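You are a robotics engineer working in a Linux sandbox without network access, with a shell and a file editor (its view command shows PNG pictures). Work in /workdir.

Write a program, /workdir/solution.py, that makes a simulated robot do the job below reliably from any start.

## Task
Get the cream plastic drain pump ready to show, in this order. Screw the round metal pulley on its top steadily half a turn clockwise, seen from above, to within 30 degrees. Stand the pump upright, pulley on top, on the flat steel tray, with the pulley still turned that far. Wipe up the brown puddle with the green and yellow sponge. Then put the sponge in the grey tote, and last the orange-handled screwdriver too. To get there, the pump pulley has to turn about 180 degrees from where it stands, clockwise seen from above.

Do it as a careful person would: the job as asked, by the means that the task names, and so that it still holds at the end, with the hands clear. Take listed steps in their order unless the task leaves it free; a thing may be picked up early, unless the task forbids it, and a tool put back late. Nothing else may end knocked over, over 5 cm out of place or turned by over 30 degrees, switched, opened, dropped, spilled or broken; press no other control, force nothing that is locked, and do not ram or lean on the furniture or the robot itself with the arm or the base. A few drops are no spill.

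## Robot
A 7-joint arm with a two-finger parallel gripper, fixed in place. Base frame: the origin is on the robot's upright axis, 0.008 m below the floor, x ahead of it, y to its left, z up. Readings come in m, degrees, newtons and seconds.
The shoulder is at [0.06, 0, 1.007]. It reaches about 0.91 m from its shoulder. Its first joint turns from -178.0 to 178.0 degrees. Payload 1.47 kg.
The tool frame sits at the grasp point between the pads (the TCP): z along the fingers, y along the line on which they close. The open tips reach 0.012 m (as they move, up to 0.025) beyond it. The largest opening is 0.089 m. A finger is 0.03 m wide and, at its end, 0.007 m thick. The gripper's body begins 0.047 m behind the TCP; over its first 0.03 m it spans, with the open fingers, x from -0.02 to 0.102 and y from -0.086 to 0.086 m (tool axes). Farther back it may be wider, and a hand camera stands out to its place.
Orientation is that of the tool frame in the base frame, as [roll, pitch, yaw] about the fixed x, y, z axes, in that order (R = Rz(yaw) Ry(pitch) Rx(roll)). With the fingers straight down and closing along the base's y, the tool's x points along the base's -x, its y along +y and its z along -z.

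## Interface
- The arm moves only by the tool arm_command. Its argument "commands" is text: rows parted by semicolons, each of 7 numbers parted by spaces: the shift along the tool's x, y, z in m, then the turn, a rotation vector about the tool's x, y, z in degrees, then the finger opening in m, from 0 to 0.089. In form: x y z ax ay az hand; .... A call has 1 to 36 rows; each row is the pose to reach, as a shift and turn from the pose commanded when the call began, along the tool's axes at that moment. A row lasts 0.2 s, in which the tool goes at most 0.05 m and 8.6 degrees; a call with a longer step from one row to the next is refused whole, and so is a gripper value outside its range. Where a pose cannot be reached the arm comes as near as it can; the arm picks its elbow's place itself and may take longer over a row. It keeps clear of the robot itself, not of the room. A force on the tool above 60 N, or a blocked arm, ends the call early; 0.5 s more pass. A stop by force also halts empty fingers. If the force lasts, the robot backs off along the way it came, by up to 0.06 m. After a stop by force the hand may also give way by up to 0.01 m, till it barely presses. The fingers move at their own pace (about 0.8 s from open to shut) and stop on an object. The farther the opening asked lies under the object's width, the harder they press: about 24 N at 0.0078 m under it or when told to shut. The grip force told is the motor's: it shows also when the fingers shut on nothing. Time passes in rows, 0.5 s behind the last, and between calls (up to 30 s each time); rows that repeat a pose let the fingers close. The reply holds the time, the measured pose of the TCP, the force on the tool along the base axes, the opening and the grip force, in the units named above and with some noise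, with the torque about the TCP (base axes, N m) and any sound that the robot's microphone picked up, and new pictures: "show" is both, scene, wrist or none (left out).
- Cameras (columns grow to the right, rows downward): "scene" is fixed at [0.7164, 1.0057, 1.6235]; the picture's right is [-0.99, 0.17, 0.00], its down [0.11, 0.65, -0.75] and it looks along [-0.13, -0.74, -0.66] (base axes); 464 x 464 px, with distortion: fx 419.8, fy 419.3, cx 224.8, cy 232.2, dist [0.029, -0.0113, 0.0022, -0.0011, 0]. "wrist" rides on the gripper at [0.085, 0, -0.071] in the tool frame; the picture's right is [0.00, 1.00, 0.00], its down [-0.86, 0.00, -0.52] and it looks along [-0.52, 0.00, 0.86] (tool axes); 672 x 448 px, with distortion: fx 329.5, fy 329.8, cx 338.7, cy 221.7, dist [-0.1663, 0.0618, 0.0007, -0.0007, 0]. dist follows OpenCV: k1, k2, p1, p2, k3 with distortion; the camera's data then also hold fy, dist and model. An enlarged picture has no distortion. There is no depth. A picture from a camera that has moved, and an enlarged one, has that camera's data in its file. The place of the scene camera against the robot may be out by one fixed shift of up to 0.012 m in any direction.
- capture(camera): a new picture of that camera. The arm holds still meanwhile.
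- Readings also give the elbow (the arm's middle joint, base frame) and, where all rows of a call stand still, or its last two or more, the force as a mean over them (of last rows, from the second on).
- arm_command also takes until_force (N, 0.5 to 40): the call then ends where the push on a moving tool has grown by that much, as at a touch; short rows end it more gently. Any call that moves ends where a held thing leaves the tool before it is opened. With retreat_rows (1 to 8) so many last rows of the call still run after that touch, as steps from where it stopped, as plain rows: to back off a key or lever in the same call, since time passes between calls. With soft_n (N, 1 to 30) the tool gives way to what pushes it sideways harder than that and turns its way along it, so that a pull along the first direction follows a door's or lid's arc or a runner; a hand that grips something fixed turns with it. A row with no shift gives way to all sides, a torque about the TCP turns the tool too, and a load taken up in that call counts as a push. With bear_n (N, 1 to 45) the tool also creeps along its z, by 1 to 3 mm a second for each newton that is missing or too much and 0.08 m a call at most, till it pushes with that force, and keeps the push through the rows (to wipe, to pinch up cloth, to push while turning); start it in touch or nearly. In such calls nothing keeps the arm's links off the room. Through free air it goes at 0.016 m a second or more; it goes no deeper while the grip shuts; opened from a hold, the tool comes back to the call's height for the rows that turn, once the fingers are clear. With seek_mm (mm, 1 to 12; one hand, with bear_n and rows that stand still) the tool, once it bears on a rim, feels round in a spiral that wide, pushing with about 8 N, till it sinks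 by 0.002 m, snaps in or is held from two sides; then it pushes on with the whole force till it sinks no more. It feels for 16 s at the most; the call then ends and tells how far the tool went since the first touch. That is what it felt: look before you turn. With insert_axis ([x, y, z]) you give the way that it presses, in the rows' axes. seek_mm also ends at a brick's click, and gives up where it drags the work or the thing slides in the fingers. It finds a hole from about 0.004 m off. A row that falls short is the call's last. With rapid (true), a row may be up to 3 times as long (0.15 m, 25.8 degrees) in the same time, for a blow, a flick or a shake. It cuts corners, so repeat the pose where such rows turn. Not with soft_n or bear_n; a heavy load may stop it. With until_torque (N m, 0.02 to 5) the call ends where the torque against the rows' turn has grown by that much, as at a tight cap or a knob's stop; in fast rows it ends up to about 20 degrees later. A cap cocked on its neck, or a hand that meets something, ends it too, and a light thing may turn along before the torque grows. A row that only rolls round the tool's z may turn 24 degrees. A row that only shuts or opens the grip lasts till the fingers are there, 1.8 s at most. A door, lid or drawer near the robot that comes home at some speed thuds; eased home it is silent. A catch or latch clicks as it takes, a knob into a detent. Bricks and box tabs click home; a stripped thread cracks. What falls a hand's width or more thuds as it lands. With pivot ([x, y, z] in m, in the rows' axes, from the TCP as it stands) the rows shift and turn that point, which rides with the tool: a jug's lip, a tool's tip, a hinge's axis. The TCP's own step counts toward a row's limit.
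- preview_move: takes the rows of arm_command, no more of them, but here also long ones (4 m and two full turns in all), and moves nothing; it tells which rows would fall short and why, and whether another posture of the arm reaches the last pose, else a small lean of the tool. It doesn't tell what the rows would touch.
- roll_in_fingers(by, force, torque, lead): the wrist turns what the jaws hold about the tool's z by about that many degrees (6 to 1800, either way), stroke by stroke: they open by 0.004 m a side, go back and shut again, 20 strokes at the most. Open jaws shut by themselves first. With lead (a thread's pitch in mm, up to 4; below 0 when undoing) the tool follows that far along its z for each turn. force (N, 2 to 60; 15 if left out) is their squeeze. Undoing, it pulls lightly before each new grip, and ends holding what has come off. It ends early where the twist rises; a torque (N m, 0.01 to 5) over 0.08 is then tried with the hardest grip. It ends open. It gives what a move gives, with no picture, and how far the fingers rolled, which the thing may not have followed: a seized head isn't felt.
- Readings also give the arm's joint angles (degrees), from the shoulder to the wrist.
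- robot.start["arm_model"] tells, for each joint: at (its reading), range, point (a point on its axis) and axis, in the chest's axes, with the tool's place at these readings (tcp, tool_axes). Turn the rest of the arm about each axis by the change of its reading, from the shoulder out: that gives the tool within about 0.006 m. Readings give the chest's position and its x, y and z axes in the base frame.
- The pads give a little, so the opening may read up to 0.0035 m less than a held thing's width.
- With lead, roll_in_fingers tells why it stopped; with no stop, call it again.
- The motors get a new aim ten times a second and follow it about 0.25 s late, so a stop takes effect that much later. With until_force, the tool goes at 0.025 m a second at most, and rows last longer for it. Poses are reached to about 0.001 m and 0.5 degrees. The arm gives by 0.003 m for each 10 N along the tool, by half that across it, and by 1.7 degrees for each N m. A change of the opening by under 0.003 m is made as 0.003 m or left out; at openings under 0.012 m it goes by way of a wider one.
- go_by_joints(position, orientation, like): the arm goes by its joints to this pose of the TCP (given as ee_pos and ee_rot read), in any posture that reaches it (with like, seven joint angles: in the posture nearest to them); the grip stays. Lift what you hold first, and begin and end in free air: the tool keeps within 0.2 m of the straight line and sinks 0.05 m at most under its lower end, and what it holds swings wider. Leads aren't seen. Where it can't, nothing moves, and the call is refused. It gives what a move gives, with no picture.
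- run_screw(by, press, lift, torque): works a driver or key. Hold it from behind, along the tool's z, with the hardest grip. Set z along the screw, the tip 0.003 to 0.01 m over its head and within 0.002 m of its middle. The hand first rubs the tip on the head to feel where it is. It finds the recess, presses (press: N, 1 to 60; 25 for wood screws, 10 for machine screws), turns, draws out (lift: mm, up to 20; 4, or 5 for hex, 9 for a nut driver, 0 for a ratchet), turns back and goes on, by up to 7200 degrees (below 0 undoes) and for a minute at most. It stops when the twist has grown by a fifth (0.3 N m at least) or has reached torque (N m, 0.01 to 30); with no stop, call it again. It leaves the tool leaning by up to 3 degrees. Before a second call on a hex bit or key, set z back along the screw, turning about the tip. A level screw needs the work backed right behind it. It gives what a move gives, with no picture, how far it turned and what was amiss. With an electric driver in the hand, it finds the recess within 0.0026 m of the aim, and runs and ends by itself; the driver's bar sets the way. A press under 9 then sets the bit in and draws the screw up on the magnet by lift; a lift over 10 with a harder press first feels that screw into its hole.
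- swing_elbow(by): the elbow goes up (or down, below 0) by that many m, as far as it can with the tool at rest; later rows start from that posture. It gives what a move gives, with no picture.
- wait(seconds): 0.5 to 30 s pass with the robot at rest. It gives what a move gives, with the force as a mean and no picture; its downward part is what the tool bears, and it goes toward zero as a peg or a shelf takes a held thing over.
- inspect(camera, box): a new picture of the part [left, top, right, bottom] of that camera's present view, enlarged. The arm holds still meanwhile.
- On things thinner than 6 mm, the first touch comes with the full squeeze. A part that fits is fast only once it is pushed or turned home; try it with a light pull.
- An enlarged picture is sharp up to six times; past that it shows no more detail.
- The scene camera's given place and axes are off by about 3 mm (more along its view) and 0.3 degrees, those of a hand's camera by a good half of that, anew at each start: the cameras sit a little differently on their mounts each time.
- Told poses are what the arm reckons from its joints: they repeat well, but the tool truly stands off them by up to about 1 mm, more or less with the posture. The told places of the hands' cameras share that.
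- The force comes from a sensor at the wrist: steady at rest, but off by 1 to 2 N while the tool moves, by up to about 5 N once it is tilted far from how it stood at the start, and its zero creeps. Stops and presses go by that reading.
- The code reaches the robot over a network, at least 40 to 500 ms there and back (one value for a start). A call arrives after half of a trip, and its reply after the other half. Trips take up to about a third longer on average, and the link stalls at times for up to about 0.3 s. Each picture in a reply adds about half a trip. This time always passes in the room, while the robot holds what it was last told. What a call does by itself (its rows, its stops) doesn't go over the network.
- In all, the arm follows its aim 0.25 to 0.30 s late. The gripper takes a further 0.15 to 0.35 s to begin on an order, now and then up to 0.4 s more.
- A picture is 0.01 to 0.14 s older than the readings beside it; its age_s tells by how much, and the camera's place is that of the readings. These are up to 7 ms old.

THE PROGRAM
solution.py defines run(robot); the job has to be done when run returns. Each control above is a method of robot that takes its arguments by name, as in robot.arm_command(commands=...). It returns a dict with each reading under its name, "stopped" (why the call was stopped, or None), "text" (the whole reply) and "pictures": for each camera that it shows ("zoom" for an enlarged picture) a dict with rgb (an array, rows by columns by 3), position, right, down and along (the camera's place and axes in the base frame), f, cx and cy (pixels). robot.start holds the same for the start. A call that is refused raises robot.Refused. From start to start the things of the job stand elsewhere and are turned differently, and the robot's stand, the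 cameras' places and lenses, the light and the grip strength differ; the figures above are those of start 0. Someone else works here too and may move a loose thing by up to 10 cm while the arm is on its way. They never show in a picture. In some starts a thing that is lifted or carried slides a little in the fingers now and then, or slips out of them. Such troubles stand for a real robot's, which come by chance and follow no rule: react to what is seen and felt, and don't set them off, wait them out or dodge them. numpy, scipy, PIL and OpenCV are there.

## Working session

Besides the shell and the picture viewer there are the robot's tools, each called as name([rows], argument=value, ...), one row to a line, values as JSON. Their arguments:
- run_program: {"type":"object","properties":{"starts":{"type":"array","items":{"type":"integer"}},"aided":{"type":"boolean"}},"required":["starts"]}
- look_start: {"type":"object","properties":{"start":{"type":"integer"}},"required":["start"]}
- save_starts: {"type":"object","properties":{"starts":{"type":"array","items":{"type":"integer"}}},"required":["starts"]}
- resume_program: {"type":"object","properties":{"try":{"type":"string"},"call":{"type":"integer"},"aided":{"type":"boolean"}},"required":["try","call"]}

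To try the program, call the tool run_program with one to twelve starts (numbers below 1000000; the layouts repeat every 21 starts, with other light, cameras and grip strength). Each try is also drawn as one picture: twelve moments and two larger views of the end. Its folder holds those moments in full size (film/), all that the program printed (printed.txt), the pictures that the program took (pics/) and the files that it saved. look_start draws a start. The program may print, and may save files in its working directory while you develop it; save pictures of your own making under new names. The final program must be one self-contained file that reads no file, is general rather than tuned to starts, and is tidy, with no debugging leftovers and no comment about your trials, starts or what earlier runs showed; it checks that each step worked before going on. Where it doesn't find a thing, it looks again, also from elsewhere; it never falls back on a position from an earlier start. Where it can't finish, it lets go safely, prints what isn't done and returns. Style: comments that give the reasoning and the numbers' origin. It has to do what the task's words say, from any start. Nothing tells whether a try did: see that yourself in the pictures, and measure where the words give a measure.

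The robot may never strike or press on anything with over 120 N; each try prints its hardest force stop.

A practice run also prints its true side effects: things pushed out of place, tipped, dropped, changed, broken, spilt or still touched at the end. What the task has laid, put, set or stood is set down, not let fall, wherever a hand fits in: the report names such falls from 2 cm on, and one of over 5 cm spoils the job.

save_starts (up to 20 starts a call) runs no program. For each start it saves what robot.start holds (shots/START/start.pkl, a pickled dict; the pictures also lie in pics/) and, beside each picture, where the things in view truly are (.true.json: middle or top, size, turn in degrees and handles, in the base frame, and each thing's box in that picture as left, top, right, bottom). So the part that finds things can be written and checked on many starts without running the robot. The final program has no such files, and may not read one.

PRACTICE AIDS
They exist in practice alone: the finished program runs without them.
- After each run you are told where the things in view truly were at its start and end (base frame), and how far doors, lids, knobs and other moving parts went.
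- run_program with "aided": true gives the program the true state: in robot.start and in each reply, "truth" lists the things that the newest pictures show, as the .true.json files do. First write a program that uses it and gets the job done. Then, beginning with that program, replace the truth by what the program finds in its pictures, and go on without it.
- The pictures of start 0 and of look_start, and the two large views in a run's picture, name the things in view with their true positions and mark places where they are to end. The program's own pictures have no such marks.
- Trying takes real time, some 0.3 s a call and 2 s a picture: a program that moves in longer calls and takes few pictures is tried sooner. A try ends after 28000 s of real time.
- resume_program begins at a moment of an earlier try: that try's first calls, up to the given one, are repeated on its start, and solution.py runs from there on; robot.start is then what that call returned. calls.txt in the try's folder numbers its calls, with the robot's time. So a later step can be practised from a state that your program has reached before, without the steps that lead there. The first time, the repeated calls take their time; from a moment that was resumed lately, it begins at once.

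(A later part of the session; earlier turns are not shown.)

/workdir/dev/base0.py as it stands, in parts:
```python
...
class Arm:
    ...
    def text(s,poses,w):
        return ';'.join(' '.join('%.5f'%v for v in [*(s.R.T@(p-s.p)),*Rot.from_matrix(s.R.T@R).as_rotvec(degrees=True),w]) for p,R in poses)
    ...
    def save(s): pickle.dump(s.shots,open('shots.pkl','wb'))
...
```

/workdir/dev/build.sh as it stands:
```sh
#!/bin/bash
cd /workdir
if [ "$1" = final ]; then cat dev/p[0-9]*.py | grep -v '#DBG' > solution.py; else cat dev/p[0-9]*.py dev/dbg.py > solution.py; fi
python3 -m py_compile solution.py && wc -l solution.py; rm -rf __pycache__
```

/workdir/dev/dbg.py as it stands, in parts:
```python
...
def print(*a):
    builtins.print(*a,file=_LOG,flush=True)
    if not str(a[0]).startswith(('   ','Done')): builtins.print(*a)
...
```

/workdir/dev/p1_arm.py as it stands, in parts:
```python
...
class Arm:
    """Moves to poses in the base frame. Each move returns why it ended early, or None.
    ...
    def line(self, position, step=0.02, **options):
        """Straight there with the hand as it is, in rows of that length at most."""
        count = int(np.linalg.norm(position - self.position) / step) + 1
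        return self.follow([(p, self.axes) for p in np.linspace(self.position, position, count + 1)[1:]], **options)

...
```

View /workdir/runs/021_start60/film.png

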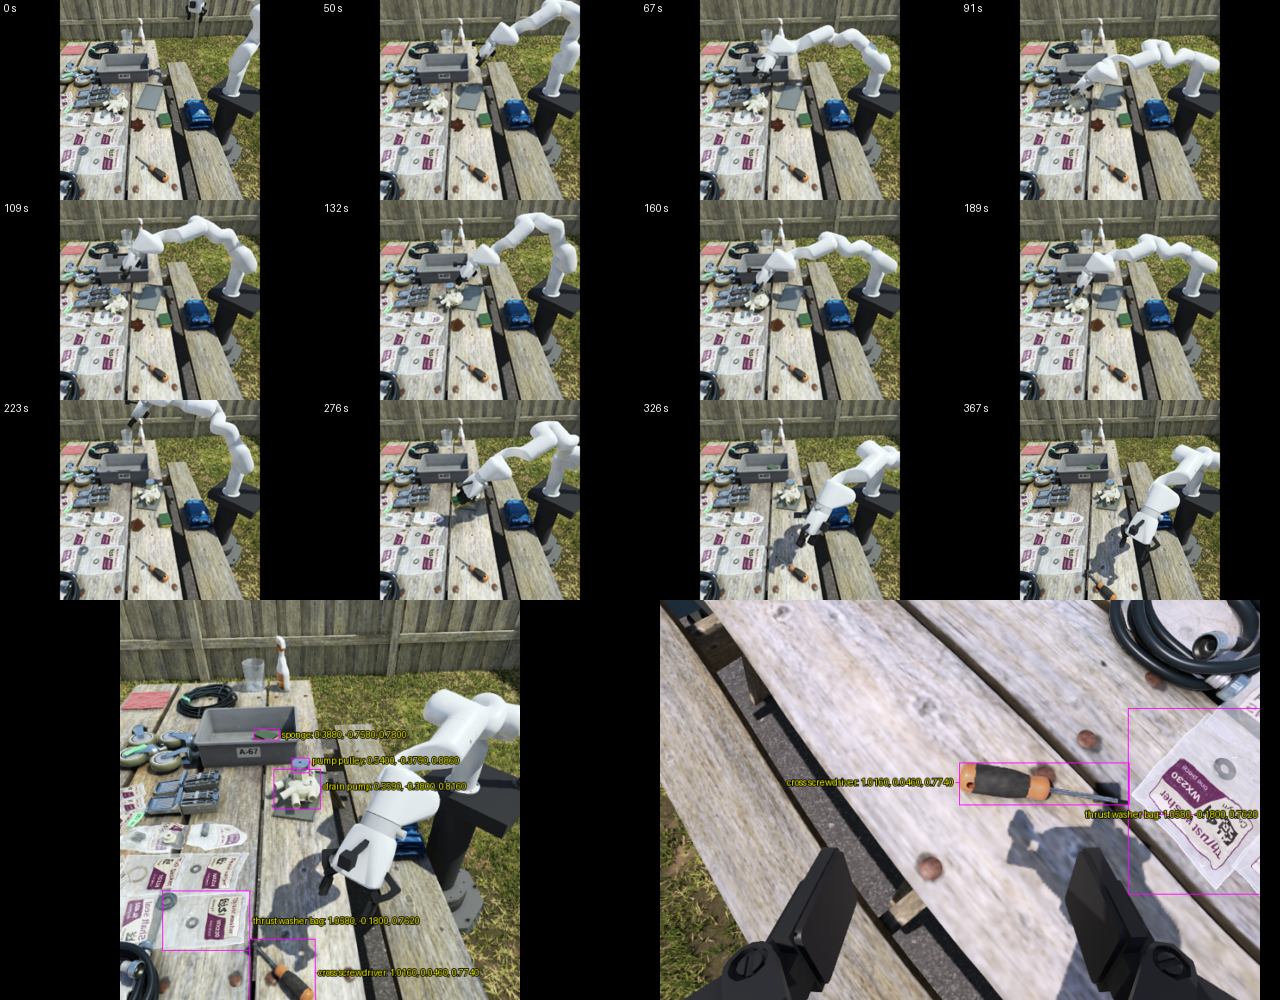

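```bash
cd /workdir && tail -30 runs/021_start60/calls.txt | tr '\n' ';'; tail -28 runs/021_start60/log.txt | head -7 | cut -c1-170; cat > solution.py <<'E'
def run(robot):
    r=robot.capture(camera="scene")
    print(r['clock'],r['ee_pos'],r['width'],[(t.get('centre'),t.get('yaw')) for t in r['truth'] if t['name']=='cross screwdriver'])
E
```

```text
183 315.8 s arm_command;184 315.9 s capture;185 318.0 s arm_command;186 318.0 s capture;187 326.2 s arm_command;188 327.8 s arm_command;189 327.9 s capture;190 332.2 s arm_command;191 333.2 s arm_command;192 334.1 s arm_command;193 335.3 s arm_command;194 336.1 s arm_command;195 337.4 s arm_command;196 338.2 s arm_command;197 339.6 s arm_command;198 341.3 s arm_command;199 342.7 s arm_command;200 344.7 s arm_command;201 350.9 s arm_command;202 351.0 s capture;203 353.1 s arm_command;204 353.2 s capture;205 360.4 s arm_command;206 360.4 s capture;207 361.9 s arm_command;208 362.0 s capture;209 364.9 s arm_command;210 364.9 s capture;211 367.1 s arm_command;212 367.1 s capture;   t=315.8 [0.8693 0.0246 0.976 ] err [-0.3  0.2 -4. ] 0.1 F [-1.1, 0.3, 0.1] T [-0.03, -0.14, -0.02] w 0.0883 0.1 [10, 50, -15, 57, 17, 39, -8] 
   t=318.0 [0.8617 0.1158 0.9766] err [ 0.3 -1.8 -3.4] 0.2 F [-1.1, -0.3, -0.2] T [0.05, -0.14, 0.01] w 0.0883 0.1 [16, 50, -13, 57, 15, 39, -7] 
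   FOUND #52 screwdriver ([0.9219, 0.075], 273, 0.78, '') true [[0.921, 0.08, 0.774]] -84.0
   DRAW 0.032 0 40 -0.00034471194874805927 92.29801130195341 Found(xy=array([0.8719663 , 0.00939828]), yaw=302.678183322276, score=1.0, points=None, half=None)
   t=326.2 [0.8773 0.0729 0.9561] err [ 0.3 -0.  -3.9] 0.4 F [-0.9, -0.2, 0.3] T [0.02, -0.1, 0.02] w 0.0883 0.1 [22, 54, -29, 61, 33, 32, 77] 
   t=327.8 [0.8762 0.0729 0.8771] err [-0.8 -0.  -3.3] 0.4 F [-0.9, 0.0, 0.3] T [0.0, -0.08, -0.01] w 0.0883 0.1 [21, 59, -25, 64, 36, 23, 73] 
   MOVED? screwdriver [0. 3.] 0.77
```

resume_program(try="021_start60", call=190, aided=true)

```text
start 60: the program crashed; ended at 332 s after 1 calls; force stops 0; side effects: none; picture: runs/022_start60/film.png
truly, at the start (base frame, m): pump pulley middle [0.765, -0.463, 0.884], turned to 0.0 degrees (shut 0.0, open 360.0); drain pump middle [0.784, -0.461, 0.814], turned 49.0 degrees; steel tray inside top [0.54, -0.378, 0.761], turned 122.0 degrees; sponge middle [0.652, -0.135, 0.776]; sale box top [0.468, -0.756, 0.763], turned 139.0 degrees; cross screwdriver middle [0.927, 0.024, 0.775], turned -84.0 degrees
truly, at the end (base frame, m): pump pulley middle [0.54, -0.379, 0.886], turned to -174.1 degrees (shut 0.0, open 360.0); drain pump middle [0.559, -0.38, 0.816], turned 38.0 degrees; sponge middle [0.388, -0.758, 0.78]; cross screwdriver middle [1.016, 0.046, 0.774], turned -92.0 degrees; thrust washer bag middle [1.058, -0.18, 0.762], turned 49.0 degrees; thrust washer bag middle [0.967, -0.301, 0.762], turned 49.0 degrees; hose coupling middle [1.209, -0.189, 0.786], turned -23.0 degrees; worn hose washer middle [1.241, -0.152, 0.81], turned 30.0 degrees; hose coupling middle [1.246, -0.161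, 0.809], turned 30.0 degrees; shaft seal bag middle [1.171, -0.294, 0.765], turned 49.0 degrees
truly, parts that move: pump pulley turns from 0 (shut) to 360 (open) degrees: 0 at the start, -177.1 to 0.1 on the way, -174.1 at the end; seventy-five cent push bar slides from 0 (shut) to 58 (open) mm: -0 at the start, -0 to -0 on the way, -0 at the end; fifty cent push bar slides from 0 (shut) to 58 (open) mm: -0 at the start, -0 to -0 on the way, -0 at the end; caster stem turns from 0 (shut) to 360 (open) degrees: 0 at the start, 0 to 0 on the way, 0 at the end; caster stem turns from 0 (shut) to 360 (open) degrees: -0 at the start, -0 to -0 on the way, -0 at the end; caster wheel turns from 0 (shut) to 360 (open) degrees: -0 at the start, -0 to -0 on the way, -0 at the end; caster wheel turns from 0 (shut) to 360 (open) degrees: -0 at the start, -0 to -0 on the way, -0 at the end; caster wheel turns from 0 (shut) to 360 (open) degrees: 0 at the start, 0 to 0 on the way, 0 at the end
Traceback (most recent call last):
  File "solution.py", line 3, in run
    print(r['clock'],r['ee_pos'],r['width'],[(t.get('centre'),t.get('yaw')) for t in r['truth'] if t['name']=='cross screwdriver'])
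          ~^^^^^^^^^
KeyError: 'clock'
```

```bash
cd /workdir && (cat dev/p1_arm.py | grep -v '#DBG'; cat <<'E'
def run(robot):
    robot.start=robot.wait(seconds=0.5)
    arm=Arm(robot); arm.opening=0.058
    for p in np.linspace(arm.position,[0.9062,0.0739,0.8007],9):
        arm.line(p,step=0.005,until_force=4.5)
        r=robot.capture(camera="scene")
        print(arm.reply['clock'],arm.reply['ee_pos'],[(t.get('centre'),t.get('yaw')) for t in r['truth'] if t['name']=='cross screwdriver'][:1])
E
) > solution.py
```

```text
(no output)
```

resume_program(try="021_start60", call=189, aided=true)

```text
start 60: the program ran to its end; ended at 341 s after 19 calls; force stops 0; side effects: none; picture: runs/023_start60/film.png
truly, at the start (base frame, m): pump pulley middle [0.765, -0.463, 0.884], turned to 0.0 degrees (shut 0.0, open 360.0); drain pump middle [0.784, -0.461, 0.814], turned 49.0 degrees; steel tray inside top [0.54, -0.378, 0.761], turned 122.0 degrees; sponge middle [0.652, -0.135, 0.776]; sale box top [0.468, -0.756, 0.763], turned 139.0 degrees; cross screwdriver middle [0.927, 0.024, 0.775], turned -84.0 degrees
truly, at the end (base frame, m): pump pulley middle [0.54, -0.379, 0.886], turned to -174.1 degrees (shut 0.0, open 360.0); drain pump middle [0.559, -0.38, 0.816], turned 38.0 degrees; sponge middle [0.388, -0.758, 0.78]; cross screwdriver middle [1.016, 0.046, 0.774], turned -92.0 degrees; thrust washer bag middle [1.058, -0.18, 0.762], turned 49.0 degrees; thrust washer bag middle [0.967, -0.301, 0.762], turned 49.0 degrees; hose coupling middle [1.209, -0.189, 0.786], turned -23.0 degrees; worn hose washer middle [1.241, -0.152, 0.81], turned 30.0 degrees; hose coupling middle [1.246, -0.161, 0.809], turned 30.0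 degrees; shaft seal bag middle [1.171, -0.294, 0.765], turned 49.0 degrees
truly, parts that move: pump pulley turns from 0 (shut) to 360 (open) degrees: 0 at the start, -177.1 to 0.1 on the way, -174.1 at the end; seventy-five cent push bar slides from 0 (shut) to 58 (open) mm: -0 at the start, -0 to -0 on the way, -0 at the end; fifty cent push bar slides from 0 (shut) to 58 (open) mm: -0 at the start, -0 to -0 on the way, -0 at the end; caster stem turns from 0 (shut) to 360 (open) degrees: 0 at the start, 0 to 0 on the way, 0 at the end; caster stem turns from 0 (shut) to 360 (open) degrees: -0 at the start, -0 to -0 on the way, -0 at the end; caster wheel turns from 0 (shut) to 360 (open) degrees: -0 at the start, -0 to -0 on the way, -0 at the end; caster wheel turns from 0 (shut) to 360 (open) degrees: -0 at the start, -0 to -0 on the way, -0 at the end; caster wheel turns from 0 (shut) to 360 (open) degrees: 0 at the start, 0 to 0 on the way, 0 at the end
330.4 [0.8761, 0.0729, 0.8769] [([0.927, 0.024, 0.775], -84.0)]
331.8 [0.8799, 0.0728, 0.8668] [([0.927, 0.024, 0.775], -84.0)]
333.1 [0.884, 0.0733, 0.8575] [([0.927, 0.024, 0.775], -84.0)]
334.4 [0.8877, 0.0736, 0.8486] [([0.986, 0.038, 0.774], -85.0)]
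335.8 [0.8911, 0.0739, 0.8387] [([1.016, 0.046, 0.774], -92.0)]
337.1 [0.8953, 0.0729, 0.8293] [([1.016, 0.046, 0.774], -92.0)]
338.6 [0.899, 0.0733, 0.8191] [([1.016, 0.046, 0.774], -92.0)]
339.9 [0.902, 0.0735, 0.81] [([1.016, 0.046, 0.774], -92.0)]
341.2 [0.9062, 0.0727, 0.8002] [([1.016, 0.046, 0.774], -92.0)]
```

```bash
cd /workdir && dev/build.sh final && md5sum solution.py && grep -c DBG solution.py; awk 'length>120' solution.py | wc -l; python3 -m pyflakes solution.py 2>&1 | head -3; grep -n -i -E 'log_|truth|start [0-9]|trial|open\(' solution.py
```

```text
1431 solution.py
c95cd1a33096b2d2e7acc2285efc2ca0  solution.py
0
0
python3.13: No module named pyflakes
```

run_program(starts=[210,212,214,216,218,220,222,224,226,228,230])

```text
start 210: the program ran to its end; ended at 356 s after 165 calls; force stops 0; side effects: none; picture: runs/024_start210/film.png
truly, at the start (base frame, m): pump pulley middle [0.834, 0.139, 0.892], turned to 0.0 degrees (shut 0.0, open 360.0); drain pump middle [0.845, 0.154, 0.823], turned 93.0 degrees; steel tray inside top [0.618, 0.031, 0.77], turned -177.0 degrees; sponge middle [0.545, 0.387, 0.784]; sale box top [0.758, -0.312, 0.772], turned -172.0 degrees; cross screwdriver middle [0.627, 0.547, 0.783], turned 70.0 degrees
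truly, at the end (base frame, m): pump pulley middle [0.621, 0.032, 0.894], turned to -175.0 degrees (shut 0.0, open 360.0); drain pump middle [0.634, 0.045, 0.825], turned 85.0 degrees; sponge middle [0.84, -0.3, 0.788]; sale box top [0.758, -0.312, 0.772], turned -172.0 degrees; cross screwdriver middle [0.729, -0.33, 0.787], turned -33.0 degrees; steel tray middle [0.618, 0.031, 0.773], turned -177.0 degrees; sale box middle [0.758, -0.312, 0.828], turned -172.0 degrees
truly, parts that move: pump pulley turns from 0 (shut) to 360 (open) degrees: 0 at the start, -175.4 to 0 on the way, -175 at the end; fifty cent push bar slides from 0 (shut) to 58 (open) mm: -0 at the start, -0 to -0 on the way, -0 at the end; seventy-five cent push bar slides from 0 (shut) to 58 (open) mm: -0 at the start, -0 to -0 on the way, -0 at the end; caster stem turns from 0 (shut) to 360 (open) degrees: 0 at the start, 0 to 0 on the way, 0 at the end; caster stem turns from 0 (shut) to 360 (open) degrees: -0 at the start, -0 to -0 on the way, -0 at the end; caster wheel turns from 0 (shut) to 360 (open) degrees: -0 at the start, -0 to -0 on the way, -0 at the end; caster wheel turns from 0 (shut) to 360 (open) degrees: 0 at the start, 0 to 0 on the way, 0 at the end; caster stem turns from 0 (shut) to 360 (open) degrees: 0 at the start, 0 to 0 on the way, 0 at the end
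Done: find the things.
Done: turn the pulley.
Done: stand the pump on the tray.
Done: wipe up the puddle.
Done: put the sponge in the tote.
Done: put the screwdriver in the tote.
Done: check that the pump still stands on the tray.

start 212: the program ran to its end; ended at 335 s after 165 calls; force stops 0; side effects: none; picture: runs/024_start212/film.png
truly, at the start (base frame, m): pump pulley middle [0.89, 0.068, 0.876], turned to 0.0 degrees (shut 0.0, open 360.0); drain pump middle [0.903, 0.081, 0.806], turned 83.0 degrees; steel tray inside top [0.647, -0.072, 0.753], turned 10.0 degrees; sponge middle [0.656, 0.232, 0.768]; sale box top [0.7, -0.496, 0.755], turned 86.0 degrees; cross screwdriver middle [0.666, 0.401, 0.767], turned 91.0 degrees
truly, at the end (base frame, m): pump pulley middle [0.648, -0.072, 0.878], turned to -172.4 degrees (shut 0.0, open 360.0); drain pump middle [0.663, -0.061, 0.808], turned 76.0 degrees; sponge middle [0.743, -0.438, 0.772]; sale box top [0.7, -0.496, 0.755], turned 86.0 degrees; cross screwdriver middle [0.724, -0.559, 0.771], turned -46.0 degrees; steel tray middle [0.647, -0.072, 0.757], turned 10.0 degrees
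truly, parts that move: pump pulley turns from 0 (shut) to 360 (open) degrees: 0 at the start, -172.4 to 0.1 on the way, -172.4 at the end; fifty cent push bar slides from 0 (shut) to 58 (open) mm: -0 at the start, -0 to -0 on the way, -0 at the end; seventy-five cent push bar slides from 0 (shut) to 58 (open) mm: -0 at the start, -0 to -0 on the way, -0 at the end; caster stem turns from 0 (shut) to 360 (open) degrees: 0 at the start, 0 to 0 on the way, 0 at the end; caster stem turns from 0 (shut) to 360 (open) degrees: -0 at the start, -0 to -0 on the way, -0 at the end; caster wheel turns from 0 (shut) to 360 (open) degrees: -0 at the start, -0 to -0 on the way, -0 at the end; caster wheel turns from 0 (shut) to 360 (open) degrees: -0 at the start, -0 to -0 on the way, -0 at the end; caster wheel turns from 0 (shut) to 360 (open) degrees: 0 at the start, 0 to 0 on the way, 0 at the end
Done: find the things.
Done: turn the pulley.
Done: stand the pump on the tray.
Done: wipe up the puddle.
Done: put the sponge in the tote.
Done: put the screwdriver in the tote.
Done: check that the pump still stands on the tray.

start 214: the program ran to its end; ended at 343 s after 165 calls; force stops 0; side effects: none; picture: runs/024_start214/film.png
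truly, at the start (base frame, m): pump pulley middle [0.599, 0.63, 0.883], turned to 0.0 degrees (shut 0.0, open 360.0); drain pump middle [0.599, 0.649, 0.813], turned 130.0 degrees; steel tray inside top [0.47, 0.423, 0.76], turned 34.0 degrees; sponge middle [0.29, 0.581, 0.775]; sale box top [0.84, 0.29, 0.762], turned -140.0 degrees; cross screwdriver middle [0.132, 0.791, 0.774], turned -99.0 degrees
truly, at the end (base frame, m): pump pulley middle [0.476, 0.424, 0.885], turned to -171.6 degrees (shut 0.0, open 360.0); drain pump middle [0.479, 0.443, 0.815], turned 121.0 degrees; sponge middle [0.84, 0.221, 0.779]; sale box top [0.84, 0.29, 0.762], turned -140.0 degrees; cross screwdriver middle [0.795, 0.304, 0.778], turned -160.0 degrees; steel tray middle [0.471, 0.423, 0.764], turned 34.0 degrees
truly, parts that move: pump pulley turns from 0 (shut) to 360 (open) degrees: 0 at the start, -171.6 to 0.1 on the way, -171.6 at the end; seventy-five cent push bar slides from 0 (shut) to 58 (open) mm: -0 at the start, -0 to -0 on the way, -0 at the end; fifty cent push bar slides from 0 (shut) to 58 (open) mm: -0 at the start, -0 to -0 on the way, -0 at the end; caster stem turns from 0 (shut) to 360 (open) degrees: -0 at the start, -0 to -0 on the way, -0 at the end; caster wheel turns from 0 (shut) to 360 (open) degrees: -0 at the start, -0 to -0 on the way, -0 at the end; caster wheel turns from 0 (shut) to 360 (open) degrees: 0 at the start, 0 to 0 on the way, 0 at the end; caster stem turns from 0 (shut) to 360 (open) degrees: -0 at the start, -0 to -0 on the way, -0 at the end; caster stem turns from 0 (shut) to 360 (open) degrees: 0 at the start, 0 to 0 on the way, 0 at the end
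Done: find the things.
Done: turn the pulley.
Done: stand the pump on the tray.
Done: wipe up the puddle.
Done: put the sponge in the tote.
Done: put the screwdriver in the tote.
Done: check that the pump still stands on the tray.

start 216: the program ran to its end; ended at 342 s after 186 calls; force stops 0; side effects: none; picture: runs/024_start216/film.png
truly, at the start (base frame, m): pump pulley middle [0.862, 0.144, 0.876], turned to 0.0 degrees (shut 0.0, open 360.0); drain pump middle [0.873, 0.159, 0.807], turned 94.0 degrees; steel tray inside top [0.603, 0.02, 0.754], turned 7.0 degrees; sponge middle [0.601, 0.261, 0.768]; cross screwdriver middle [0.659, 0.532, 0.767], turned -32.0 degrees
truly, at the end (base frame, m): pump pulley middle [0.601, 0.021, 0.878], turned to -179.3 degrees (shut 0.0, open 360.0); drain pump middle [0.614, 0.034, 0.809], turned 84.0 degrees; sponge middle [0.775, -0.423, 0.772]; sale box top [0.843, -0.386, 0.756], turned -179.0 degrees; cross screwdriver middle [0.881, -0.376, 0.771], turned -17.0 degrees; steel tray middle [0.603, 0.021, 0.757], turned 7.0 degrees
truly, parts that move: pump pulley turns from 0 (shut) to 360 (open) degrees: 0 at the start, -179.6 to 0.3 on the way, -179.3 at the end; seventy-five cent push bar slides from 0 (shut) to 58 (open) mm: -0 at the start, -0 to -0 on the way, -0 at the end; fifty cent push bar slides from 0 (shut) to 58 (open) mm: -0 at the start, -0 to -0 on the way, -0 at the end; caster stem turns from 0 (shut) to 360 (open) degrees: -0 at the start, -0 to -0 on the way, -0 at the end; caster stem turns from 0 (shut) to 360 (open) degrees: 0 at the start, 0 to 0 on the way, 0 at the end; caster stem turns from 0 (shut) to 360 (open) degrees: -0 at the start,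 -0 to -0 on the way, -0 at the end; caster wheel turns from 0 (shut) to 360 (open) degrees: -0 at the start, -0 to -0 on the way, -0 at the end; caster wheel turns from 0 (shut) to 360 (open) degrees: -0 at the start, -0 to -0 on the way, -0 at the end
Done: find the things.
Done: turn the pulley.
Done: stand the pump on the tray.
Done: wipe up the puddle.
Done: put the sponge in the tote.
Done: put the screwdriver in the tote.
Done: check that the pump still stands on the tray.

start 218: the program ran to its end; ended at 340 s after 163 calls; force stops 0; side effects: none; picture: runs/024_start218/film.png
truly, at the start (base frame, m): pump pulley middle [0.652, 0.578, 0.887], turned to 0.0 degrees (shut 0.0, open 360.0); drain pump middle [0.653, 0.597, 0.818], turned 129.0 degrees; steel tray inside top [0.539, 0.364, 0.765], turned -141.0 degrees; sponge middle [0.354, 0.572, 0.779]; sale box top [0.834, 0.051, 0.767], turned -36.0 degrees; cross screwdriver middle [0.261, 0.705, 0.778], turned 12.0 degrees
truly, at the end (base frame, m): pump pulley middle [0.543, 0.367, 0.889], turned to -173.2 degrees (shut 0.0, open 360.0); drain pump middle [0.546, 0.385, 0.82], turned 122.0 degrees; sponge middle [0.892, 0.002, 0.783]; sale box top [0.834, 0.051, 0.767], turned -36.0 degrees; cross screwdriver middle [0.817, 0.086, 0.782], turned 3.0 degrees; steel tray middle [0.539, 0.365, 0.768], turned -141.0 degrees
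truly, parts that move: pump pulley turns from 0 (shut) to 360 (open) degrees: 0 at the start, -173.3 to 0 on the way, -173.2 at the end; fifty cent push bar slides from 0 (shut) to 58 (open) mm: -0 at the start, -0 to -0 on the way, -0 at the end; seventy-five cent push bar slides from 0 (shut) to 58 (open) mm: -0 at the start, -0 to -0 on the way, -0 at the end; caster stem turns from 0 (shut) to 360 (open) degrees: 0 at the start, 0 to 0 on the way, 0 at the end; caster stem turns from 0 (shut) to 360 (open) degrees: 0 at the start, 0 to 0 on the way, 0 at the end; caster stem turns from 0 (shut) to 360 (open) degrees: -0 at the start, -0 to -0 on the way, -0 at the end
Done: find the things.
Done: turn the pulley.
Done: stand the pump on the tray.
Done: wipe up the puddle.
Done: put the sponge in the tote.
Done: put the screwdriver in the tote.
Done: check that the pump still stands on the tray.

start 220: the program ran to its end; ended at 404 s after 184 calls; force stops 0; side effects: none; picture: runs/024_start220/film.png
truly, at the start (base frame, m): pump pulley middle [0.857, 0.05, 0.878], turned to 0.0 degrees (shut 0.0, open 360.0); drain pump middle [0.869, 0.064, 0.808], turned 88.0 degrees; steel tray inside top [0.632, -0.039, 0.755], turned 178.0 degrees; sponge middle [0.573, 0.198, 0.77]; sale box top [0.713, -0.442, 0.757], turned -93.0 degrees; cross screwdriver middle [0.65, 0.469, 0.769], turned 130.0 degrees
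truly, at the end (base frame, m): pump pulley middle [0.633, -0.039, 0.88], turned to -173.6 degrees (shut 0.0, open 360.0); drain pump middle [0.647, -0.026, 0.81], turned 82.0 degrees; sponge middle [0.702, -0.518, 0.774]; sale box top [0.713, -0.442, 0.757], turned -93.0 degrees; cross screwdriver middle [0.719, -0.391, 0.773], turned -44.0 degrees; steel tray middle [0.633, -0.039, 0.759], turned 178.0 degrees
truly, parts that move: pump pulley turns from 0 (shut) to 360 (open) degrees: 0 at the start, -173.6 to 0.1 on the way, -173.6 at the end; fifty cent push bar slides from 0 (shut) to 58 (open) mm: -0 at the start, -0 to -0 on the way, -0 at the end; seventy-five cent push bar slides from 0 (shut) to 58 (open) mm: -0 at the start, -0 to -0 on the way, -0 at the end; caster stem turns from 0 (shut) to 360 (open) degrees: 0 at the start, 0 to 0 on the way, 0 at the end; caster stem turns from 0 (shut) to 360 (open) degrees: -0 at the start, -0 to -0 on the way, -0 at the end; caster stem turns from 0 (shut) to 360 (open) degrees: 0 at the start, 0 to 0 on the way, -0 at the end
Done: find the things.
Done: turn the pulley.
Done: stand the pump on the tray.
Done: wipe up the puddle.
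Done: put the sponge in the tote.
The screwdriver has slipped out of the fingers.
Done: put the screwdriver in the tote.
Done: check that the pump still stands on the tray.

start 222: the program ran to its end; ended at 353 s after 163 calls; force stops 0; side effects: none; picture: runs/024_start222/film.png
truly, at the start (base frame, m): pump pulley middle [0.842, 0.099, 0.889], turned to 0.0 degrees (shut 0.0, open 360.0); drain pump middle [0.854, 0.114, 0.82], turned 91.0 degrees; steel tray inside top [0.622, -0.001, 0.767], turned -179.0 degrees; sponge middle [0.566, 0.276, 0.781]; sale box top [0.663, -0.44, 0.769], turned 95.0 degrees; cross screwdriver middle [0.59, 0.468, 0.78], turned -66.0 degrees
truly, at the end (base frame, m): pump pulley middle [0.625, -0.001, 0.891], turned to -172.5 degrees (shut 0.0, open 360.0); drain pump middle [0.639, 0.012, 0.822], turned 83.0 degrees; sponge middle [0.709, -0.514, 0.785]; sale box top [0.663, -0.44, 0.769], turned 95.0 degrees; cross screwdriver middle [0.636, -0.356, 0.784], turned 142.0 degrees; steel tray middle [0.623, -0.001, 0.77], turned -179.0 degrees
truly, parts that move: pump pulley turns from 0 (shut) to 360 (open) degrees: 0 at the start, -172.5 to 0.1 on the way, -172.5 at the end; fifty cent push bar slides from 0 (shut) to 58 (open) mm: -0 at the start, -0 to -0 on the way, -0 at the end; seventy-five cent push bar slides from 0 (shut) to 58 (open) mm: -0 at the start, -0 to -0 on the way, -0 at the end; caster stem turns from 0 (shut) to 360 (open) degrees: 0 at the start, 0 to 0 on the way, 0 at the end; caster stem turns from 0 (shut) to 360 (open) degrees: 0 at the start, 0 to 0 on the way, 0 at the end; caster stem turns from 0 (shut) to 360 (open) degrees: -0 at the start, -0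 to -0 on the way, -0 at the end
Done: find the things.
Done: turn the pulley.
Done: stand the pump on the tray.
Done: wipe up the puddle.
Done: put the sponge in the tote.
Done: put the screwdriver in the tote.
Done: check that the pump still stands on the tray.

start 224: the program ran to its end; ended at 522 s after 255 calls; force stops 0; side effects: none; picture: runs/024_start224/film.png
truly, at the start (base frame, m): pump pulley middle [0.557, 0.682, 0.886], turned to 0.0 degrees (shut 0.0, open 360.0); drain pump middle [0.553, 0.7, 0.817], turned 142.0 degrees; steel tray inside top [0.494, 0.448, 0.764], turned -128.0 degrees; sponge middle [0.295, 0.568, 0.778]; sale box top [0.862, 0.398, 0.766], turned -128.0 degrees; cross screwdriver middle [0.091, 0.777, 0.777], turned 41.0 degrees
truly, at the end (base frame, m): pump pulley middle [0.49, 0.45, 0.888], turned to -178.3 degrees (shut 0.0, open 360.0); drain pump middle [0.491, 0.469, 0.819], turned 127.0 degrees; sponge middle [0.814, 0.319, 0.782]; sale box top [0.862, 0.398, 0.766], turned -128.0 degrees; cross screwdriver middle [0.859, 0.42, 0.779], turned 30.0 degrees; steel tray middle [0.492, 0.448, 0.767], turned -128.0 degrees
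truly, parts that move: pump pulley turns from 0 (shut) to 360 (open) degrees: 0 at the start, -180.6 to 0.7 on the way, -178.3 at the end; seventy-five cent push bar slides from 0 (shut) to 58 (open) mm: -0 at the start, -0 to -0 on the way, -0 at the end; fifty cent push bar slides from 0 (shut) to 58 (open) mm: -0 at the start, -0 to -0 on the way, -0 at the end; caster stem turns from 0 (shut) to 360 (open) degrees: -0 at the start, -0 to -0 on the way, -0 at the end; caster stem turns from 0 (shut) to 360 (open) degrees: -0 at the start, -0 to -0 on the way, -0 at the end; caster stem turns from 0 (shut) to 360 (open) degrees: 0 at the start, 0 to 0 on the way, 0 at the end; caster wheel turns from 0 (shut) to 360 (open) degrees: -0 at the start, -0 to -0 on the way, -0 at the end; caster wheel turns from 0 (shut) to 360 (open) degrees: 0 at the start, 0 to 0 on the way, 0 at the end
Done: find the things.
Done: turn the pulley.
The pulley has slipped out of the fingers.
The pulley has slipped out of the fingers.
Done: stand the pump on the tray.
Done: wipe up the puddle.
Done: put the sponge in the tote.
Done: put the screwdriver in the tote.
Done: check that the pump still stands on the tray.

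start 226: the program ran to its end; ended at 354 s after 163 calls; force stops 0; side effects: none; picture: runs/024_start226/film.png
truly, at the start (base frame, m): pump pulley middle [0.839, 0.225, 0.877], turned to 0.0 degrees (shut 0.0, open 360.0); drain pump middle [0.849, 0.24, 0.808], turned 97.0 degrees; steel tray inside top [0.658, 0.154, 0.755], turned 8.0 degrees; sponge middle [0.532, 0.338, 0.769]; sale box top [0.877, -0.249, 0.757], turned -78.0 degrees; cross screwdriver middle [0.542, 0.502, 0.768], turned -131.0 degrees
truly, at the end (base frame, m): pump pulley middle [0.661, 0.15, 0.879], turned to -175.0 degrees (shut 0.0, open 360.0); drain pump middle [0.673, 0.165, 0.81], turned 92.0 degrees; sponge middle [0.876, -0.175, 0.773]; sale box top [0.877, -0.249, 0.757], turned -78.0 degrees; cross screwdriver middle [0.818, -0.223, 0.772], turned 121.0 degrees; steel tray middle [0.659, 0.154, 0.758], turned 8.0 degrees; shaft sleeve bag middle [0.874, 0.337, 0.764], turned 97.0 degrees
truly, parts that move: pump pulley turns from 0 (shut) to 360 (open) degrees: 0 at the start, -175 to 0 on the way, -175 at the end; seventy-five cent push bar slides from 0 (shut) to 58 (open) mm: -0 at the start, -0 to -0 on the way, -0 at the end; fifty cent push bar slides from 0 (shut) to 58 (open) mm: -0 at the start, -0 to -0 on the way, -0 at the end; caster stem turns from 0 (shut) to 360 (open) degrees: -0 at the start, -0 to -0 on the way, -0 at the end; caster stem turns from 0 (shut) to 360 (open) degrees: 0 at the start, 0 to 0 on the way, 0 at the end; caster wheel turns from 0 (shut) to 360 (open) degrees: 0 at the start, 0 to 0 on the way, 0 at the end; caster wheel turns from 0 (shut) to 360 (open) degrees: -0 at the start, -0 to -0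 on the way, -0 at the end; caster stem turns from 0 (shut) to 360 (open) degrees: 0 at the start, 0 to 0 on the way, 0 at the end
Done: find the things.
Done: turn the pulley.
Done: stand the pump on the tray.
Done: wipe up the puddle.
Done: put the sponge in the tote.
Done: put the screwdriver in the tote.
Done: check that the pump still stands on the tray.

start 228: the program ran to its end; ended at 408 s after 197 calls; force stops 0; side effects: none; picture: runs/024_start228/film.png
truly, at the start (base frame, m): pump pulley middle [0.765, -0.464, 0.884], turned to 0.0 degrees (shut 0.0, open 360.0); drain pump middle [0.783, -0.461, 0.814], turned 49.0 degrees; steel tray inside top [0.539, -0.378, 0.761], turned 122.0 degrees; sponge middle [0.652, -0.135, 0.776]; sale box top [0.468, -0.756, 0.763], turned 139.0 degrees; cross screwdriver middle [0.927, 0.024, 0.775], turned -84.0 degrees
truly, at the end (base frame, m): pump pulley middle [0.541, -0.38, 0.886], turned to -176.0 degrees (shut 0.0, open 360.0); drain pump middle [0.56, -0.379, 0.816], turned 44.0 degrees; sponge middle [0.388, -0.758, 0.78]; sale box top [0.468, -0.756, 0.763], turned 139.0 degrees; cross screwdriver middle [0.497, -0.779, 0.779], turned -66.0 degrees; steel tray middle [0.54, -0.378, 0.765], turned 122.0 degrees
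truly, parts that move: pump pulley turns from 0 (shut) to 360 (open) degrees: 0 at the start, -176 to 0 on the way, -176 at the end; seventy-five cent push bar slides from 0 (shut) to 58 (open) mm: -0 at the start, -0 to -0 on the way, -0 at the end; fifty cent push bar slides from 0 (shut) to 58 (open) mm: -0 at the start, -0 to -0 on the way, -0 at the end; caster stem turns from 0 (shut) to 360 (open) degrees: -0 at the start, -0 to -0 on the way, -0 at the end; caster stem turns from 0 (shut) to 360 (open) degrees: 0 at the start, 0 to 0 on the way, 0 at the end; caster stem turns from 0 (shut) to 360 (open) degrees: -0 at the start, -0 to -0 on the way, -0 at the end; caster wheel turns from 0 (shut) to 360 (open) degrees: -0 at the start, -0 to -0 on the way, 0 at the end; caster wheel turns from 0 (shut) to 360 (open) degrees: -0 at the start, -0 to -0 on the way, -0 at the end
Done: find the things.
Done: turn the pulley.
Done: stand the pump on the tray.
Done: wipe up the puddle.
Done: put the sponge in the tote.
Done: put the screwdriver in the tote.
Done: check that the pump still stands on the tray.

start 230: the program ran to its end; ended at 348 s after 163 calls; force stops 0; side effects: none; picture: runs/024_start230/film.png
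truly, at the start (base frame, m): pump pulley middle [0.866, 0.212, 0.882], turned to 0.0 degrees (shut 0.0, open 360.0); drain pump middle [0.877, 0.227, 0.813], turned 94.0 degrees; steel tray inside top [0.651, 0.101, 0.76], turned -176.0 degrees; sponge middle [0.57, 0.473, 0.774]; sale box top [0.862, -0.205, 0.762], turned -176.0 degrees; cross screwdriver middle [0.617, 0.683, 0.773], turned 38.0 degrees
truly, at the end (base frame, m): pump pulley middle [0.652, 0.103, 0.884], turned to -170.4 degrees (shut 0.0, open 360.0); drain pump middle [0.665, 0.116, 0.815], turned 85.0 degrees; sponge middle [0.796, -0.241, 0.778]; sale box top [0.862, -0.205, 0.762], turned -176.0 degrees; cross screwdriver middle [0.923, -0.192, 0.777], turned -13.0 degrees; steel tray middle [0.651, 0.101, 0.763], turned -176.0 degrees
truly, parts that move: pump pulley turns from 0 (shut) to 360 (open) degrees: 0 at the start, -171 to 0.1 on the way, -170.4 at the end; fifty cent push bar slides from 0 (shut) to 58 (open) mm: -0 at the start, -0 to -0 on the way, -0 at the end; seventy-five cent push bar slides from 0 (shut) to 58 (open) mm: -0 at the start, -0 to -0 on the way, -0 at the end; caster stem turns from 0 (shut) to 360 (open) degrees: -0 at the start, -0 to -0 on the way, -0 at the end; caster wheel turns from 0 (shut) to 360 (open) degrees: -0 at the start, -0 to -0 on the way, -0 at the end; caster stem turns from 0 (shut) to 360 (open) degrees: -0 at the start, -0 to -0 on the way, -0 at the end; caster wheel turns from 0 (shut) to 360 (open) degrees: -0 at the start, -0 to -0 on the way, -0 at the end; caster wheel turns from 0 (shut) to 360 (open) degrees: 0 at the start, 0 to 0 on the way, 0 at the end
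Done: find the things.
Done: turn the pulley.
Done: stand the pump on the tray.
Done: wipe up the puddle.
Done: put the sponge in the tote.
Done: put the screwdriver in the tote.
Done: check that the pump still stands on the tray.
```

```bash
cd /workdir && ls runs/024_start210/film; cat > dev/ends.py <<'E'
import sys,glob
from PIL import Image,ImageDraw
R=sorted(glob.glob('/workdir/runs/'+sys.argv[1])); W=400
M=Image.new('RGB',(4*W,3*W))
for i,r in enumerate(R):
    f=sorted(glob.glob(r+'/film/[0-9]*'))[-1]; im=Image.open(f).convert('RGB').resize((W,W),Image.LANCZOS); ImageDraw.Draw(im).text((4,4),r[-3:],fill='red'); M.paste(im,(i%4*W,i//4*W))
M.save('/workdir/view/a.png')
E
python3 dev/ends.py '024*'
```

```text
00_0s.png
01_21s.png
02_65s.png
03_85s.png
04_107s.png
05_127s.png
06_153s.png
07_182s.png
08_219s.png
09_262s.png
10_315s.png
11_356s.png
```

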